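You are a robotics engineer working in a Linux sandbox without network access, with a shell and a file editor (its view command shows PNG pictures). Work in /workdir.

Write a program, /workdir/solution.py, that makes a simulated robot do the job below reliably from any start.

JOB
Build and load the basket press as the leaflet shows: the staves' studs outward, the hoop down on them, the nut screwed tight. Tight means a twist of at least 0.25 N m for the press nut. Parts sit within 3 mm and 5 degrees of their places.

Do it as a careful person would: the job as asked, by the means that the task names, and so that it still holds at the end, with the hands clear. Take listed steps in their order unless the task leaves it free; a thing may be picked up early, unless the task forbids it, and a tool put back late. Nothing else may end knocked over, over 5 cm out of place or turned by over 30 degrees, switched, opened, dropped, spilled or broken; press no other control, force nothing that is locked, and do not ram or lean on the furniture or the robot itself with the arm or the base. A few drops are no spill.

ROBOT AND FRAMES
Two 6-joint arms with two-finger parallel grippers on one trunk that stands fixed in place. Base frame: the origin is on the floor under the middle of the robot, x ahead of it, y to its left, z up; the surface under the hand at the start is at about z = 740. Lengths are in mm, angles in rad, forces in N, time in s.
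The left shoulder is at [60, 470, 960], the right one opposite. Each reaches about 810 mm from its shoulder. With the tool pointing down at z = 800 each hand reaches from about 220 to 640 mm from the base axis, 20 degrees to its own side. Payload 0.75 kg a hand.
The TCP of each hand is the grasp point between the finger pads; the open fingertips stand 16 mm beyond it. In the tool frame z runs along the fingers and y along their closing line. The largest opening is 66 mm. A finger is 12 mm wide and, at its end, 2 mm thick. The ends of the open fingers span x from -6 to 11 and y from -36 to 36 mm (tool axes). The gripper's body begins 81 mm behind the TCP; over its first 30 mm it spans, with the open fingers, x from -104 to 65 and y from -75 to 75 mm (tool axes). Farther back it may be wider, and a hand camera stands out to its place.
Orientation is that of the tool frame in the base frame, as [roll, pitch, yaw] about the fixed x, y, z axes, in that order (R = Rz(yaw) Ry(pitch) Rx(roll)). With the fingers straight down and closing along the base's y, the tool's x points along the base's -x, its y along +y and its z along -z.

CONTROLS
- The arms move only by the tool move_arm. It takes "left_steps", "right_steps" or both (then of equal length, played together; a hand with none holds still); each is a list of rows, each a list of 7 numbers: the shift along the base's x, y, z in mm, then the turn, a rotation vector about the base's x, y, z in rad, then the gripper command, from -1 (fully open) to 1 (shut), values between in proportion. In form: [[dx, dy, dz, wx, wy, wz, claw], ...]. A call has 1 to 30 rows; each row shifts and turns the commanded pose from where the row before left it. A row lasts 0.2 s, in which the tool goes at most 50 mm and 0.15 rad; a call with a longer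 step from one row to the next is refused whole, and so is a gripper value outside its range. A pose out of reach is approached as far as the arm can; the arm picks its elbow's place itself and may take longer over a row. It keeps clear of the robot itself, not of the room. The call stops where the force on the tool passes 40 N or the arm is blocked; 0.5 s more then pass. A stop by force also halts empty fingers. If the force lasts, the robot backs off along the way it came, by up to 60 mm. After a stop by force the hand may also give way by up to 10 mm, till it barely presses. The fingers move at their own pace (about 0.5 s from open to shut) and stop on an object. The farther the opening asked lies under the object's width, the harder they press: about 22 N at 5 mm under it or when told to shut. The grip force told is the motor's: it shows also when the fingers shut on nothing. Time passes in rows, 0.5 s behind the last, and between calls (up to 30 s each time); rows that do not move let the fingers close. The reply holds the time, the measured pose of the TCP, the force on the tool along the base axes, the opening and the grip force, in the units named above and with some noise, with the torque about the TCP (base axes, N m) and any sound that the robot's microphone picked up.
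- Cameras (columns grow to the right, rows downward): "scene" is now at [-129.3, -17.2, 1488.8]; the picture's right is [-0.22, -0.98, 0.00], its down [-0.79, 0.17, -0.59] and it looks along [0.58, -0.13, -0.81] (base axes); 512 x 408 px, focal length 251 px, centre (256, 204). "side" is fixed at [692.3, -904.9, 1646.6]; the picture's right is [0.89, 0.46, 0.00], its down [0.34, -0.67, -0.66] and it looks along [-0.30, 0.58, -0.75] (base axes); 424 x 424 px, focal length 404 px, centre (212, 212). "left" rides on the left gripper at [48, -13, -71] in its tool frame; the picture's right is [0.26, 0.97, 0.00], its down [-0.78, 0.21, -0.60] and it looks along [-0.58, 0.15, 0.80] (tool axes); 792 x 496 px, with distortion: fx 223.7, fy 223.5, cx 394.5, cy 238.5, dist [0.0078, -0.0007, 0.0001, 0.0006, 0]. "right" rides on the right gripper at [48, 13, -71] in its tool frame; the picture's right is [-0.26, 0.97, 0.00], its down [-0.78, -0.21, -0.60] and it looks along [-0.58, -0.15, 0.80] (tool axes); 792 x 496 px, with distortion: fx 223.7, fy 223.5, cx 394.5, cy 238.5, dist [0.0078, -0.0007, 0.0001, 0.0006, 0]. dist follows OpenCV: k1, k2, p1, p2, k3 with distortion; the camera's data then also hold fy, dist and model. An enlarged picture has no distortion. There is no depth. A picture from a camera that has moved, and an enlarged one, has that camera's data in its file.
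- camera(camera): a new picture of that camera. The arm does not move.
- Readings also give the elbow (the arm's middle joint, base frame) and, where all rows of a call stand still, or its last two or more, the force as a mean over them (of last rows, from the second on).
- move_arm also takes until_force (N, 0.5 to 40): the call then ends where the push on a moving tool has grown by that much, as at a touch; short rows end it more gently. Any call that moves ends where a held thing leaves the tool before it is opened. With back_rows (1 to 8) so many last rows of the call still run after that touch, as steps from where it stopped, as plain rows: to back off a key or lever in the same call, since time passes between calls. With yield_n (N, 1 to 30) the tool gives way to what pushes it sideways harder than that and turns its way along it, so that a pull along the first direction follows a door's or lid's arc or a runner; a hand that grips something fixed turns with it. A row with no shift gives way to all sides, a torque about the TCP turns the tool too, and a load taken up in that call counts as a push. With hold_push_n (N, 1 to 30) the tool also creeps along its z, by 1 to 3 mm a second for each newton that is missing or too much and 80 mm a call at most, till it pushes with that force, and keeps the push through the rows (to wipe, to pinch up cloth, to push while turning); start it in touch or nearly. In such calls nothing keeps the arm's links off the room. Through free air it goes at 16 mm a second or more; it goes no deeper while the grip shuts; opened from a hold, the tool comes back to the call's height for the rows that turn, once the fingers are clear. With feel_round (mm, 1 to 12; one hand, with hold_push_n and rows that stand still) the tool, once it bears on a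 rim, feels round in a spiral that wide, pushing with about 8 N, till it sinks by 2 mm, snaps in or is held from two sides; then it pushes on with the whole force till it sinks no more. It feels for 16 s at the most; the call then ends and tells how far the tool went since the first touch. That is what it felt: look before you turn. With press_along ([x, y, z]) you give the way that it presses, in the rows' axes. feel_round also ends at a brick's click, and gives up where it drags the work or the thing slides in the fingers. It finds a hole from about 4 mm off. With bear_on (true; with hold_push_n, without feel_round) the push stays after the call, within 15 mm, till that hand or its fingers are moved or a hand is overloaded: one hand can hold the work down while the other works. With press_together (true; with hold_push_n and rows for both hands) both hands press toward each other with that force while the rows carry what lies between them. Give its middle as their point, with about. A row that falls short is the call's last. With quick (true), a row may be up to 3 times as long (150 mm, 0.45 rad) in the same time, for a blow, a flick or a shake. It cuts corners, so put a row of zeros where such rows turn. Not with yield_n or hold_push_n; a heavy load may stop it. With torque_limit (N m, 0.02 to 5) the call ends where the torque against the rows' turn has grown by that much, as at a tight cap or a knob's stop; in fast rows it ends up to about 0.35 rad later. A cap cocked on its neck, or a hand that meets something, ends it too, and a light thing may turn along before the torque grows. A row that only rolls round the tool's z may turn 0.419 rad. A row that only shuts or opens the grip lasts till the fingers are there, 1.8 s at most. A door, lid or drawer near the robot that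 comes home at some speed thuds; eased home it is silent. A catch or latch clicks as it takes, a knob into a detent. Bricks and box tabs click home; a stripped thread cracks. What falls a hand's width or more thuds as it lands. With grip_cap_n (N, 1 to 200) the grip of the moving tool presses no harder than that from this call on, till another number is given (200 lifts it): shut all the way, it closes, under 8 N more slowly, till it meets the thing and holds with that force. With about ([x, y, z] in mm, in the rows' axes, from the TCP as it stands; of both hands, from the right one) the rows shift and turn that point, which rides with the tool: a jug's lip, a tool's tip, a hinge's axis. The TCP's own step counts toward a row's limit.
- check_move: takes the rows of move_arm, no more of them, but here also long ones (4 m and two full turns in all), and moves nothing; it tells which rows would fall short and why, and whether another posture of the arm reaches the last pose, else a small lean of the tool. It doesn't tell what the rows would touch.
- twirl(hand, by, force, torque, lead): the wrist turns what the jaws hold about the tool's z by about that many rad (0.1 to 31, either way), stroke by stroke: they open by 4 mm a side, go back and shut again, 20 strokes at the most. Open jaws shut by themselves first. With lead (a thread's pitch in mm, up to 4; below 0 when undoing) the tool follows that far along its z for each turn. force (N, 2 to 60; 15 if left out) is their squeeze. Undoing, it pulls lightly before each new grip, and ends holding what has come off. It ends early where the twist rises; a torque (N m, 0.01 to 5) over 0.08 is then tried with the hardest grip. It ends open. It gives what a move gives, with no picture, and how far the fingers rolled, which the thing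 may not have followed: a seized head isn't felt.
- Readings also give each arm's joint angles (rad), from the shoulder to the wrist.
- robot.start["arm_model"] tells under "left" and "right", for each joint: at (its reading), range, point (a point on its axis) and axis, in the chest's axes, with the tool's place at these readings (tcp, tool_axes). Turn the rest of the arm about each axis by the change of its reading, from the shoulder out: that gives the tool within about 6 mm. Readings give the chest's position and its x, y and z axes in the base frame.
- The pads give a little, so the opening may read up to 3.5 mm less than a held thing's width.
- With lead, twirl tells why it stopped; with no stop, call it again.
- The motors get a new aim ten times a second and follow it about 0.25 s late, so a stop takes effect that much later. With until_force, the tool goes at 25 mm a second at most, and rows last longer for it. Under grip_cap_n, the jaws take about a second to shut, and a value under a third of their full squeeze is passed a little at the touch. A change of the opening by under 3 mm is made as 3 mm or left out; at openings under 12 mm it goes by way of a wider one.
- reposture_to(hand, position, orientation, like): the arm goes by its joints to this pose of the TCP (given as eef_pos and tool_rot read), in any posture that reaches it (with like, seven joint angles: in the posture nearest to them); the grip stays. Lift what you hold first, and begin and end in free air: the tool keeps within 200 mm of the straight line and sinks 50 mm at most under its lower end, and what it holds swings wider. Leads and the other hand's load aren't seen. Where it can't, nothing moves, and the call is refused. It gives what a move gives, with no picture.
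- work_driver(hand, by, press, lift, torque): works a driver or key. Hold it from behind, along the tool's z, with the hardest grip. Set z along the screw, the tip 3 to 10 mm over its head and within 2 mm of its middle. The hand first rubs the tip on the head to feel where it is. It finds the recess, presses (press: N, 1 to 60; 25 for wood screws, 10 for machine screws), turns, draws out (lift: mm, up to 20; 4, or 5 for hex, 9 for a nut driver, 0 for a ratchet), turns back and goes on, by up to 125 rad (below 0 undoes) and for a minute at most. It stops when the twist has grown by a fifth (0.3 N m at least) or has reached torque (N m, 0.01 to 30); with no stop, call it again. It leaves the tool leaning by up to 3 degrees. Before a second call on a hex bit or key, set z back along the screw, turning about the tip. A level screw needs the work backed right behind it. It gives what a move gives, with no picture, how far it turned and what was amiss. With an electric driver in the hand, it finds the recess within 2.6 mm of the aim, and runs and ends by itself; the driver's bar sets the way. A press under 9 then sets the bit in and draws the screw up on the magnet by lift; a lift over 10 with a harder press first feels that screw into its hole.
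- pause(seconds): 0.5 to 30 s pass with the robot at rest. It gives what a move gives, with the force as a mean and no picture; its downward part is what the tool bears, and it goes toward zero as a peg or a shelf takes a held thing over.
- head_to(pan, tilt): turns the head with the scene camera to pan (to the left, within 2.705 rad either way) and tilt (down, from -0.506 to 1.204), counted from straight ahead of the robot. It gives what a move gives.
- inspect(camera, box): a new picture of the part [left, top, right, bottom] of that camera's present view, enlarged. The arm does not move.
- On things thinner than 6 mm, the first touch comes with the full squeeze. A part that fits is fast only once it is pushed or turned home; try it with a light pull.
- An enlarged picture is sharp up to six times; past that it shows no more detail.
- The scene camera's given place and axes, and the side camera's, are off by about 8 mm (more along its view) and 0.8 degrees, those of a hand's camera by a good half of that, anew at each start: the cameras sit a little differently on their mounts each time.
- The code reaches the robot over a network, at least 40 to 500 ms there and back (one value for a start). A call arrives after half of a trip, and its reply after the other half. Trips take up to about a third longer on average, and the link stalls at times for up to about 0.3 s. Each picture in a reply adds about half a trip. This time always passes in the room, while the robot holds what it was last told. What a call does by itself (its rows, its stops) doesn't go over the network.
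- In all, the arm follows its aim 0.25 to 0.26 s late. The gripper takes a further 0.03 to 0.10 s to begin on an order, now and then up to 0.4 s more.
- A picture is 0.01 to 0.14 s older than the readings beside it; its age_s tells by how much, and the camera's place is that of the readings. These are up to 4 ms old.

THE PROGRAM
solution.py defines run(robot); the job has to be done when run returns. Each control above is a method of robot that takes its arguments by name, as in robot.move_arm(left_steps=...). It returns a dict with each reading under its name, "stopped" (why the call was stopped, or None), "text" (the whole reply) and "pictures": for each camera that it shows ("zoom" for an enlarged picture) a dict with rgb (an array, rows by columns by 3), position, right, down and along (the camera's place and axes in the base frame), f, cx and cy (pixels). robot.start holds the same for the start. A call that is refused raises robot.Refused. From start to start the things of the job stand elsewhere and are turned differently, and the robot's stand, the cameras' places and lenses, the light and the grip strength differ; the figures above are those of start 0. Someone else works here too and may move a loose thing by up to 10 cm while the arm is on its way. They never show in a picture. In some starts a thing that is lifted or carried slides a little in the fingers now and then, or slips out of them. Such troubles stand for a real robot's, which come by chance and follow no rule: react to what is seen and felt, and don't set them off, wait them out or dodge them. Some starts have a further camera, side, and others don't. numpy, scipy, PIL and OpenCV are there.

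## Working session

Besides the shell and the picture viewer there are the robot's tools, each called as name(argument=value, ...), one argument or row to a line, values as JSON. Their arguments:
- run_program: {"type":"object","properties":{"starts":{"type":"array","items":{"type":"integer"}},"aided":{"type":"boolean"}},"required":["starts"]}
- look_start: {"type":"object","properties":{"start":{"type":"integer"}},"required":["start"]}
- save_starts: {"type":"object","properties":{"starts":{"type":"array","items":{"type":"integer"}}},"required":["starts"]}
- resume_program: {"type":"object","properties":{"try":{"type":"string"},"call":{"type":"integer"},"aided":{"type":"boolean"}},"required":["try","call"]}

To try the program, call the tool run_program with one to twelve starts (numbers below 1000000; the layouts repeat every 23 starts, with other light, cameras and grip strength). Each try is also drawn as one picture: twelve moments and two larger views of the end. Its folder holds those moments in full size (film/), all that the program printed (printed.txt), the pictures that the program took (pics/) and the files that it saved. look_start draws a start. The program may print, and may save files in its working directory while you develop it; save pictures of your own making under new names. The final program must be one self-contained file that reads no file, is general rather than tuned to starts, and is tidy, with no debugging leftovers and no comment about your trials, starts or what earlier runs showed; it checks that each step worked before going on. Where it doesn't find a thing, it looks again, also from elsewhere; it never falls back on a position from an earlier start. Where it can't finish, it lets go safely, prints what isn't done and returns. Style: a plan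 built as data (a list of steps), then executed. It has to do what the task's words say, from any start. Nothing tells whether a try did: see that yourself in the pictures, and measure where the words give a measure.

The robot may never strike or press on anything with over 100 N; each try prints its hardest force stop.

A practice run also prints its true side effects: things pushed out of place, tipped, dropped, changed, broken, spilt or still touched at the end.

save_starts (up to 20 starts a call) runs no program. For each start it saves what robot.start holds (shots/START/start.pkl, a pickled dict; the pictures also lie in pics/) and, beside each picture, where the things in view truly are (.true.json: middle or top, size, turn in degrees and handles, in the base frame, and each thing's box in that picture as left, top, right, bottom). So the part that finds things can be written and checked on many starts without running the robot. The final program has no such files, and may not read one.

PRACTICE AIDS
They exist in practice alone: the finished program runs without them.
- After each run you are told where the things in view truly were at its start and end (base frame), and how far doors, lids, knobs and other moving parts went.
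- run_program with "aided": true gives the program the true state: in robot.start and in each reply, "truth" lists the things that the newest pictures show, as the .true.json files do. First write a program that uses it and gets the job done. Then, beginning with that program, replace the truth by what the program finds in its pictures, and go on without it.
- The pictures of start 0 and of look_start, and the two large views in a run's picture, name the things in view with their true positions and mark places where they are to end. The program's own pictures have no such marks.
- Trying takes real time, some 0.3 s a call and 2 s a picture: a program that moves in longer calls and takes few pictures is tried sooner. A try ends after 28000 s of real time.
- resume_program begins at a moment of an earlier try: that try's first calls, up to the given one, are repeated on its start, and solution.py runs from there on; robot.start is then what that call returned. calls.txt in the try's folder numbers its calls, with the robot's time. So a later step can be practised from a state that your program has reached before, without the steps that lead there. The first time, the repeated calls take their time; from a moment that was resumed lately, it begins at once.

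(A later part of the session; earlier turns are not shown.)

run_program(
  starts=[170,171,172,174],
)

```text
start 170: the program ran to its end; ended at 1824 s after 761 calls; force stops 0; side effects: none; picture: runs/067_start170/film.png
truly, at the start (base frame, mm): oak stave middle [567.0, -67.0, 792.0], turned 53.0 degrees; oak stave middle [298.0, 75.0, 792.0], turned -101.0 degrees; oak stave middle [642.0, -179.0, 792.0], turned 126.0 degrees; oak stave middle [341.0, 141.0, 792.0], turned 168.0 degrees; oak stave middle [430.0, 285.0, 792.0], turned 143.0 degrees; oak stave middle [664.0, 216.0, 792.0], turned -39.0 degrees; oak stave middle [406.0, -23.0, 792.0], turned 159.0 degrees; oak stave middle [598.0, 337.0, 792.0], turned -18.0 degrees; iron hoop middle [546.0, -390.0, 748.0], turned 30.0 degrees; pomace parcel middle [400.0, 53.0, 780.0], turned -87.0 degrees; half board middle [335.0, -164.0, 753.0], turned 110.0 degrees; press block middle [342.0, -621.0, 753.0], turned -4.0 degrees; pomace parcel middle [353.0, 285.0, 780.0], turned 108.0 degrees; half board middle [434.0, -598.0, 753.0], turned -103.0 degrees; press block middle [352.0, -376.0, 753.0], turned 164.0 degrees; press nut middle [315.0, -6.0, 756.0], turned 64.0 degrees
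truly, at the end (base frame, mm): oak stave middle [539.0, -150.0, 842.0], turned 90.0 degrees; oak stave middle [480.0, -91.0, 842.0], turned -180.0 degrees; oak stave middle [438.0, -192.0, 842.0], turned -45.0 degrees; oak stave middle [522.0, -193.0, 842.0], turned 45.0 degrees; oak stave middle [480.0, -210.0, 842.0], turned 0.0 degrees; oak stave middle [421.0, -150.0, 842.0], turned -90.0 degrees; oak stave middle [522.0, -108.0, 842.0], turned 135.0 degrees; oak stave middle [438.0, -108.0, 842.0], turned -135.0 degrees; iron hoop middle [479.0, -150.0, 872.0], turned -90.0 degrees; pomace parcel middle [508.0, -150.0, 830.0], turned -90.0 degrees; half board middle [507.0, -150.0, 883.0], turned -90.0 degrees; press block middle [480.0, -171.0, 895.0], turned -90.0 degrees; pomace parcel middle [451.0, -150.0, 830.0], turned 90.0 degrees; half board middle [456.0, -150.0, 883.0], turned 90.0 degrees; press block middle [480.0, -127.0, 895.0], turned -90.0 degrees; press nut middle [480.0, -150.0, 924.0], turned -159.0 degrees
The press is built and the nut is tight.

start 171: the program ran to its end; ended at 1767 s after 820 calls; force stops 0; side effects: none; picture: runs/067_start171/film.png
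truly, at the start (base frame, mm): oak stave middle [654.0, 111.0, 792.0], turned 174.0 degrees; oak stave middle [271.0, 210.0, 792.0], turned -66.0 degrees; oak stave middle [586.0, -29.0, 792.0], turned -93.0 degrees; oak stave middle [545.0, -213.0, 792.0], turned -163.0 degrees; oak stave middle [447.0, 327.0, 792.0], turned 137.0 degrees; oak stave middle [545.0, 320.0, 792.0], turned -14.0 degrees; oak stave middle [444.0, -34.0, 792.0], turned -152.0 degrees; oak stave middle [615.0, 244.0, 792.0], turned -164.0 degrees; iron hoop middle [501.0, -396.0, 748.0], turned -99.0 degrees; pomace parcel middle [318.0, 91.0, 780.0], turned -135.0 degrees; half board middle [251.0, -163.0, 753.0], turned -80.0 degrees; press block middle [383.0, -396.0, 753.0], turned 14.0 degrees; pomace parcel middle [359.0, 278.0, 780.0], turned 62.0 degrees; half board middle [314.0, -614.0, 753.0], turned 133.0 degrees; press block middle [496.0, -579.0, 753.0], turned -20.0 degrees; press nut middle [277.0, -43.0, 756.0], turned -50.0 degrees
truly, at the end (base frame, mm): oak stave middle [388.0, -192.0, 842.0], turned -46.0 degrees; oak stave middle [388.0, -108.0, 842.0], turned -135.0 degrees; oak stave middle [472.0, -108.0, 842.0], turned 135.0 degrees; oak stave middle [430.0, -91.0, 842.0], turned -180.0 degrees; oak stave middle [430.0, -210.0, 842.0], turned 0.0 degrees; oak stave middle [472.0, -192.0, 842.0], turned 45.0 degrees; oak stave middle [490.0, -150.0, 842.0], turned 90.0 degrees; oak stave middle [371.0, -150.0, 842.0], turned -90.0 degrees; iron hoop middle [430.0, -151.0, 872.0], turned 90.0 degrees; pomace parcel middle [458.0, -150.0, 830.0], turned -90.0 degrees; half board middle [405.0, -150.0, 883.0], turned 90.0 degrees; press block middle [430.0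, -129.0, 895.0], turned -90.0 degrees; pomace parcel middle [403.0, -150.0, 830.0], turned 90.0 degrees; half board middle [455.0, -150.0, 883.0], turned -90.0 degrees; press block middle [431.0, -173.0, 895.0], turned 90.0 degrees; press nut middle [430.0, -150.0, 924.0], turned -162.0 degrees
Trouble: the block has left the fingers
The press is built and the nut is tight.

start 172: the program ran to its end; ended at 1757 s after 818 calls; force stops 0; side effects: none; picture: runs/067_start172/film.png
truly, at the start (base frame, mm): oak stave middle [630.0, 71.0, 792.0], turned 72.0 degrees; oak stave middle [389.0, 154.0, 792.0], turned -120.0 degrees; oak stave middle [490.0, -37.0, 792.0], turned -73.0 degrees; oak stave middle [583.0, -218.0, 792.0], turned 170.0 degrees; oak stave middle [291.0, 240.0, 792.0], turned 77.0 degrees; oak stave middle [596.0, -59.0, 792.0], turned 97.0 degrees; oak stave middle [603.0, 174.0, 792.0], turned -88.0 degrees; oak stave middle [384.0, 328.0, 792.0], turned -148.0 degrees; iron hoop middle [554.0, -368.0, 748.0], turned -78.0 degrees; pomace parcel middle [303.0, 13.0, 780.0], turned -156.0 degrees; half board middle [315.0, -267.0, 753.0], turned 110.0 degrees; press block middle [334.0, -634.0, 753.0], turned 113.0 degrees; pomace parcel middle [306.0, 109.0, 780.0], turned -41.0 degrees; half board middle [327.0, -485.0, 753.0], turned -74.0 degrees; press block middle [566.0, -621.0, 753.0], turned 56.0 degrees; press nut middle [299.0, -79.0, 756.0], turned 62.0 degrees
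truly, at the end (base frame, mm): oak stave middle [388.0, -192.0, 842.0], turned -45.0 degrees; oak stave middle [489.0, -150.0, 842.0], turned 90.0 degrees; oak stave middle [430.0, -91.0, 842.0], turned 180.0 degrees; oak stave middle [472.0, -108.0, 842.0], turned 135.0 degrees; oak stave middle [472.0, -192.0, 842.0], turned 45.0 degrees; oak stave middle [371.0, -150.0, 842.0], turned -90.0 degrees; oak stave middle [430.0, -209.0, 842.0], turned 0.0 degrees; oak stave middle [388.0, -108.0, 842.0], turned -136.0 degrees; iron hoop middle [429.0, -149.0, 872.0], turned -90.0 degrees; pomace parcel middle [457.0, -150.0, 830.0], turned -90.0 degrees; half board middle [405.0, -150.0, 883.0], turned 90.0 degrees; press block middle [430.0, -128.0, 895.0], turned -90.0 degrees; pomace parcel middle [402.0, -150.0, 830.0], turned 90.0 degrees; half board middle [457.0, -150.0, 883.0], turned -90.0 degrees; press block middle [430.0, -172.0, 895.0], turned 89.0 degrees; press nut middle [430.0, -150.0, 924.0], turned 153.0 degrees
Trouble: the parcel has left the fingers
The press is built and the nut is tight.

start 174: the program ran to its end; ended at 1638 s after 749 calls; force stops 0; side effects: none; picture: runs/067_start174/film.png
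truly, at the start (base frame, mm): oak stave middle [249.0, 43.0, 792.0], turned -85.0 degrees; oak stave middle [388.0, 30.0, 792.0], turned 34.0 degrees; oak stave middle [244.0, 105.0, 792.0], turned 160.0 degrees; oak stave middle [615.0, -316.0, 792.0], turned 121.0 degrees; oak stave middle [531.0, 248.0, 792.0], turned 103.0 degrees; oak stave middle [300.0, -108.0, 792.0], turned -15.0 degrees; oak stave middle [488.0, -73.0, 792.0], turned -142.0 degrees; oak stave middle [488.0, 290.0, 792.0], turned -108.0 degrees; iron hoop middle [516.0, -440.0, 748.0], turned -89.0 degrees; pomace parcel middle [300.0, -26.0, 780.0], turned -165.0 degrees; half board middle [365.0, -528.0, 753.0], turned 132.0 degrees; press block middle [357.0, -419.0, 753.0], turned -90.0 degrees; pomace parcel middle [371.0, 156.0, 780.0], turned -82.0 degrees; half board middle [271.0, -651.0, 753.0], turned 83.0 degrees; press block middle [407.0, -635.0, 753.0], turned 17.0 degrees; press nut middle [294.0, -175.0, 756.0], turned 175.0 degrees
truly, at the end (base frame, mm): oak stave middle [430.0, -141.0, 842.0], turned 180.0 degrees; oak stave middle [388.0, -158.0, 842.0], turned -135.0 degrees; oak stave middle [430.0, -259.0, 842.0], turned 0.0 degrees; oak stave middle [472.0, -242.0, 842.0], turned 45.0 degrees; oak stave middle [370.0, -200.0, 842.0], turned -90.0 degrees; oak stave middle [489.0, -200.0, 842.0], turned 90.0 degrees; oak stave middle [472.0, -158.0, 842.0], turned 135.0 degrees; oak stave middle [388.0, -242.0, 842.0], turned -45.0 degrees; iron hoop middle [430.0, -200.0, 872.0], turned -90.0 degrees; pomace parcel middle [459.0, -201.0, 830.0], turned -90.0 degrees; half board middle [406.0, -200.0, 883.0], turned 91.0 degrees; press block middle [431.0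, -222.0, 895.0], turned -90.0 degrees; pomace parcel middle [403.0, -201.0, 830.0], turned 90.0 degrees; half board middle [456.0, -200.0, 883.0], turned -89.0 degrees; press block middle [430.0, -179.0, 895.0], turned -91.0 degrees; press nut middle [430.0, -200.0, 924.0], turned -41.0 degrees
The press is built and the nut is tight.
```

run_program(
  starts=[176,177,178,198],
)

```text
start 176: the program ran to its end; ended at 1601 s after 711 calls; force stops 0; side effects: none; picture: runs/068_start176/film.png
truly, at the start (base frame, mm): oak stave middle [429.0, 127.0, 792.0], turned 146.0 degrees; oak stave middle [308.0, -43.0, 792.0], turned -142.0 degrees; oak stave middle [666.0, -66.0, 792.0], turned 157.0 degrees; oak stave middle [318.0, -134.0, 792.0], turned 176.0 degrees; oak stave middle [399.0, 197.0, 792.0], turned 143.0 degrees; oak stave middle [561.0, -89.0, 792.0], turned 80.0 degrees; oak stave middle [293.0, 11.0, 792.0], turned -165.0 degrees; oak stave middle [458.0, -2.0, 792.0], turned -86.0 degrees; iron hoop middle [607.0, -570.0, 748.0], turned 96.0 degrees; pomace parcel middle [396.0, -13.0, 780.0], turned -70.0 degrees; half board middle [368.0, -342.0, 753.0], turned -95.0 degrees; press block middle [311.0, -573.0, 753.0], turned 60.0 degrees; pomace parcel middle [660.0, -176.0, 780.0], turned -106.0 degrees; half board middle [455.0, -485.0, 753.0], turned 5.0 degrees; press block middle [593.0, -321.0, 753.0], turned 84.0 degrees; press nut middle [314.0, 145.0, 756.0], turned -28.0 degrees
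truly, at the end (base frame, mm): oak stave middle [480.0, -260.0, 842.0], turned 0.0 degrees; oak stave middle [522.0, -242.0, 842.0], turned 44.0 degrees; oak stave middle [438.0, -242.0, 842.0], turned -45.0 degrees; oak stave middle [522.0, -158.0, 842.0], turned 135.0 degrees; oak stave middle [420.0, -200.0, 842.0], turned -90.0 degrees; oak stave middle [539.0, -200.0, 842.0], turned 90.0 degrees; oak stave middle [480.0, -141.0, 842.0], turned 180.0 degrees; oak stave middle [438.0, -158.0, 842.0], turned -135.0 degrees; iron hoop middle [479.0, -200.0, 872.0], turned 90.0 degrees; pomace parcel middle [508.0, -199.0, 830.0], turned -90.0 degrees; half board middle [506.0, -200.0, 883.0], turned -90.0 degrees; press block middle [480.0, -179.0, 895.0], turned -92.0 degrees; pomace parcel middle [452.0, -201.0, 830.0], turned 90.0 degrees; half board middle [454.0, -199.0, 883.0], turned 90.0 degrees; press block middle [481.0, -222.0, 895.0], turned 89.0 degrees; press nut middle [480.0, -200.0, 924.0], turned -156.0 degrees
The press is built and the nut is tight.

start 177: the program ran to its end; ended at 1944 s after 763 calls; force stops 0; side effects: none; picture: runs/068_start177/film.png
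truly, at the start (base frame, mm): oak stave middle [447.0, 106.0, 792.0], turned -77.0 degrees; oak stave middle [370.0, -101.0, 792.0], turned 168.0 degrees; oak stave middle [519.0, 290.0, 792.0], turned -125.0 degrees; oak stave middle [330.0, -35.0, 792.0], turned 30.0 degrees; oak stave middle [645.0, 254.0, 792.0], turned -179.0 degrees; oak stave middle [437.0, -4.0, 792.0], turned -69.0 degrees; oak stave middle [653.0, 111.0, 792.0], turned 7.0 degrees; oak stave middle [561.0, -28.0, 792.0], turned 128.0 degrees; iron hoop middle [533.0, -391.0, 748.0], turned -175.0 degrees; pomace parcel middle [362.0, 99.0, 780.0], turned 1.0 degrees; half board middle [358.0, -295.0, 753.0], turned 117.0 degrees; press block middle [405.0, -628.0, 753.0], turned 148.0 degrees; pomace parcel middle [332.0, 218.0, 780.0], turned 127.0 degrees; half board middle [374.0, -492.0, 753.0], turned -107.0 degrees; press block middle [521.0, -600.0, 753.0], turned 113.0 degrees; press nut middle [339.0, -185.0, 756.0], turned -104.0 degrees
truly, at the end (base frame, mm): oak stave middle [522.0, -193.0, 842.0], turned 45.0 degrees; oak stave middle [522.0, -108.0, 842.0], turned 135.0 degrees; oak stave middle [438.0, -108.0, 842.0], turned -135.0 degrees; oak stave middle [539.0, -150.0, 842.0], turned 90.0 degrees; oak stave middle [480.0, -209.0, 842.0], turned 0.0 degrees; oak stave middle [480.0, -91.0, 842.0], turned -180.0 degrees; oak stave middle [420.0, -150.0, 842.0], turned -90.0 degrees; oak stave middle [438.0, -192.0, 842.0], turned -45.0 degrees; iron hoop middle [479.0, -151.0, 872.0], turned -90.0 degrees; pomace parcel middle [507.0, -152.0, 830.0], turned -90.0 degrees; half board middle [455.0, -150.0, 883.0], turned 91.0 degrees; press block middle [480.0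, -128.0, 895.0], turned 89.0 degrees; pomace parcel middle [452.0, -150.0, 830.0], turned 90.0 degrees; half board middle [506.0, -149.0, 883.0], turned -90.0 degrees; press block middle [480.0, -172.0, 895.0], turned -90.0 degrees; press nut middle [480.0, -150.0, 924.0], turned -134.0 degrees
The press is built and the nut is tight.

start 178: the program ran to its end; ended at 1592 s after 700 calls; force stops 0; side effects: none; picture: runs/068_start178/film.png
truly, at the start (base frame, mm): oak stave middle [596.0, 47.0, 792.0], turned 147.0 degrees; oak stave middle [592.0, 137.0, 792.0], turned 64.0 degrees; oak stave middle [251.0, 58.0, 792.0], turned -124.0 degrees; oak stave middle [371.0, 95.0, 792.0], turned 79.0 degrees; oak stave middle [265.0, -8.0, 792.0], turned -38.0 degrees; oak stave middle [298.0, -205.0, 792.0], turned -129.0 degrees; oak stave middle [490.0, -138.0, 792.0], turned -170.0 degrees; oak stave middle [579.0, -79.0, 792.0], turned 173.0 degrees; iron hoop middle [550.0, -524.0, 748.0], turned 10.0 degrees; pomace parcel middle [320.0, -312.0, 780.0], turned -118.0 degrees; half board middle [337.0, -724.0, 753.0], turned 179.0 degrees; press block middle [309.0, -592.0, 753.0], turned -111.0 degrees; pomace parcel middle [360.0, -77.0, 780.0], turned -131.0 degrees; half board middle [367.0, -466.0, 753.0], turned 108.0 degrees; press block middle [577.0, -657.0, 753.0], turned -84.0 degrees; press nut middle [580.0, -160.0, 756.0], turned 115.0 degrees
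truly, at the end (base frame, mm): oak stave middle [370.0, -250.0, 842.0], turned -90.0 degrees; oak stave middle [388.0, -292.0, 842.0], turned -45.0 degrees; oak stave middle [489.0, -250.0, 842.0], turned 90.0 degrees; oak stave middle [430.0, -309.0, 842.0], turned 0.0 degrees; oak stave middle [430.0, -190.0, 842.0], turned 180.0 degrees; oak stave middle [472.0, -208.0, 842.0], turned 135.0 degrees; oak stave middle [473.0, -292.0, 842.0], turned 45.0 degrees; oak stave middle [388.0, -208.0, 842.0], turned -135.0 degrees; iron hoop middle [430.0, -249.0, 872.0], turned -90.0 degrees; pomace parcel middle [458.0, -250.0, 830.0], turned -91.0 degrees; half board middle [457.0, -249.0, 883.0], turned -90.0 degrees; press block middle [430.0, -272.0, 895.0], turned -90.0 degrees; pomace parcel middle [401.0, -249.0, 830.0], turned 90.0 degrees; half board middle [406.0, -250.0, 883.0], turned 90.0 degrees; press block middle [430.0, -228.0, 895.0], turned 89.0 degrees; press nut middle [430.0, -250.0, 924.0], turned 106.0 degrees
The press is built and the nut is tight.

start 198: the program ran to its end; ended at 1636 s after 763 calls; force stops 0; side effects: none; picture: runs/068_start198/film.png
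truly, at the start (base frame, mm): oak stave middle [616.0, 197.0, 792.0], turned 12.0 degrees; oak stave middle [629.0, 247.0, 792.0], turned 21.0 degrees; oak stave middle [247.0, -109.0, 792.0], turned 78.0 degrees; oak stave middle [529.0, -275.0, 792.0], turned 136.0 degrees; oak stave middle [381.0, 233.0, 792.0], turned -72.0 degrees; oak stave middle [554.0, -3.0, 792.0], turned -110.0 degrees; oak stave middle [313.0, -132.0, 792.0], turned -6.0 degrees; oak stave middle [375.0, 323.0, 792.0], turned 2.0 degrees; iron hoop middle [501.0, -445.0, 748.0], turned -89.0 degrees; pomace parcel middle [645.0, 81.0, 780.0], turned 72.0 degrees; half board middle [369.0, -308.0, 753.0], turned -89.0 degrees; press block middle [515.0, -602.0, 753.0], turned -158.0 degrees; pomace parcel middle [319.0, 126.0, 780.0], turned -96.0 degrees; half board middle [274.0, -437.0, 753.0], turned -98.0 degrees; press block middle [277.0, -621.0, 753.0], turned -96.0 degrees; press nut middle [277.0, -308.0, 756.0], turned 132.0 degrees
truly, at the end (base frame, mm): oak stave middle [370.0, -150.0, 842.0], turned -90.0 degrees; oak stave middle [388.0, -192.0, 842.0], turned -45.0 degrees; oak stave middle [430.0, -91.0, 842.0], turned 180.0 degrees; oak stave middle [472.0, -108.0, 842.0], turned 135.0 degrees; oak stave middle [430.0, -209.0, 842.0], turned 0.0 degrees; oak stave middle [388.0, -108.0, 842.0], turned -135.0 degrees; oak stave middle [489.0, -150.0, 842.0], turned 90.0 degrees; oak stave middle [472.0, -192.0, 842.0], turned 45.0 degrees; iron hoop middle [430.0, -150.0, 872.0], turned -90.0 degrees; pomace parcel middle [403.0, -152.0, 830.0], turned 90.0 degrees; half board middle [457.0, -149.0, 883.0], turned -90.0 degrees; press block middle [430.0,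 -129.0, 895.0], turned 90.0 degrees; pomace parcel middle [458.0, -151.0, 830.0], turned -90.0 degrees; half board middle [405.0, -150.0, 883.0], turned 90.0 degrees; press block middle [430.0, -171.0, 895.0], turned 89.0 degrees; press nut middle [430.0, -150.0, 924.0], turned 20.0 degrees
Trouble: the parcel has shifted too far in the fingers
The press is built and the nut is tight.
```

View /workdir/runs/068_start198/film.png

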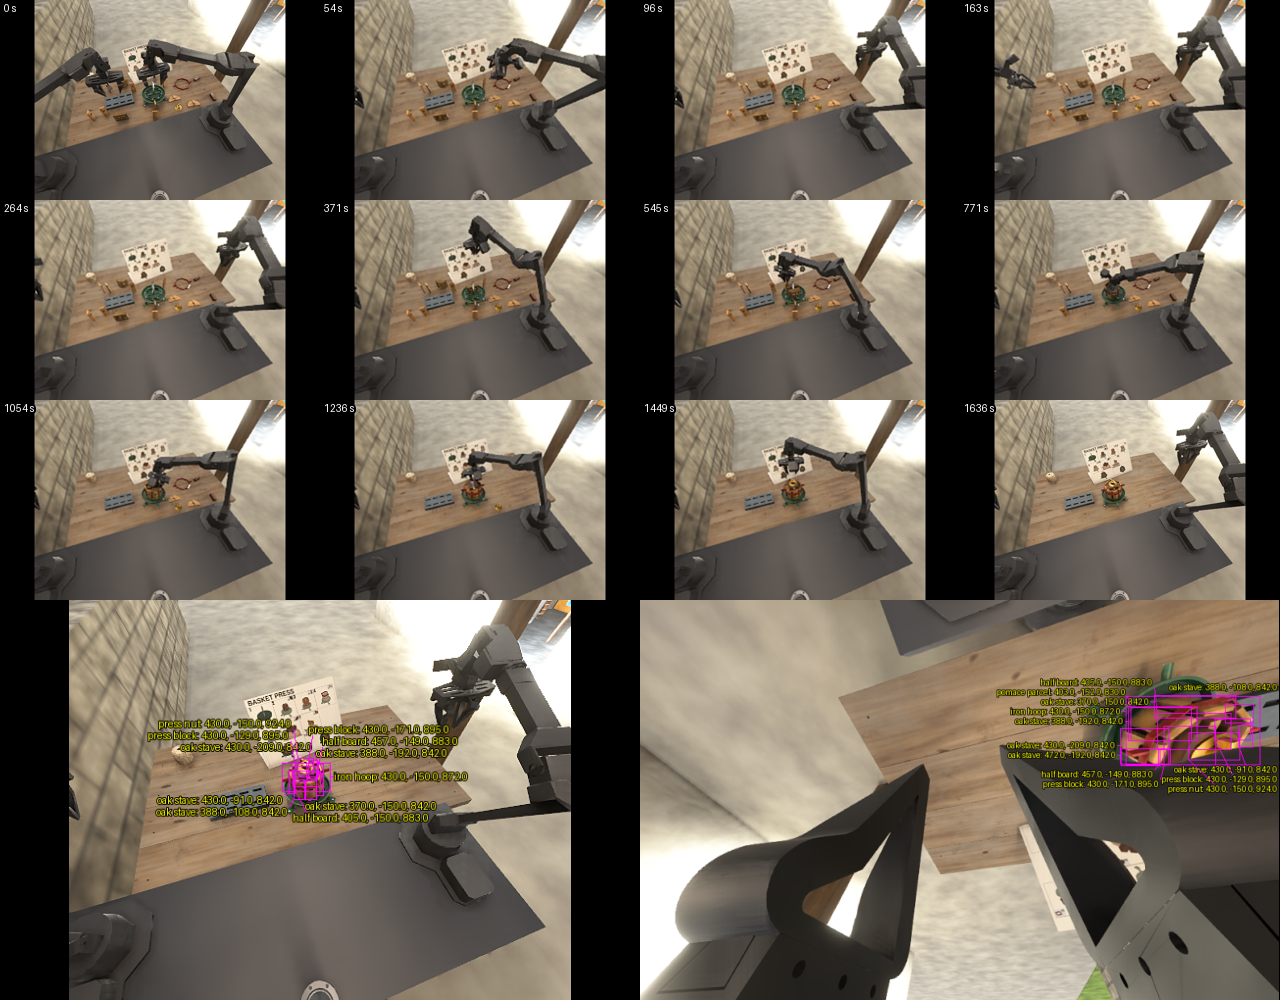

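```bash
cd /workdir; cmp solution.py core.py && cmp solution.py runs/068_start198/solution.py && cmp solution.py runs/064_start161/solution.py && echo "same file in all final tries"; grep -c "" solution.py; grep -H Trouble runs/06[4-8]_start*/printed.txt | cut -c1-150; grep -L "nut is tight" runs/06[4-8]_start*/printed.txt; ls -d runs/06[4-8]_start* | wc -l
```

```text
same file in all final tries
2039
runs/064_start161/printed.txt:Trouble: the block has left the fingers
runs/064_start161/printed.txt:Trouble: the right arm was stopped on its way: stopped in row 5 (right hand): the held thing left the tool; the commande
runs/065_start165/printed.txt:Trouble: the stave has shifted too far in the fingers
runs/065_start165/printed.txt:Trouble: the left arm was stopped on its way: stopped in row 5 (left hand): the held thing left the tool; the commanded 
runs/065_start165/printed.txt:Trouble: the stave has left the fingers
runs/066_start173/printed.txt:Trouble: the stave cannot be brought to its place
runs/067_start171/printed.txt:Trouble: the block has left the fingers
runs/067_start172/printed.txt:Trouble: the parcel has left the fingers
runs/068_start198/printed.txt:Trouble: the parcel has shifted too far in the fingers
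20
```

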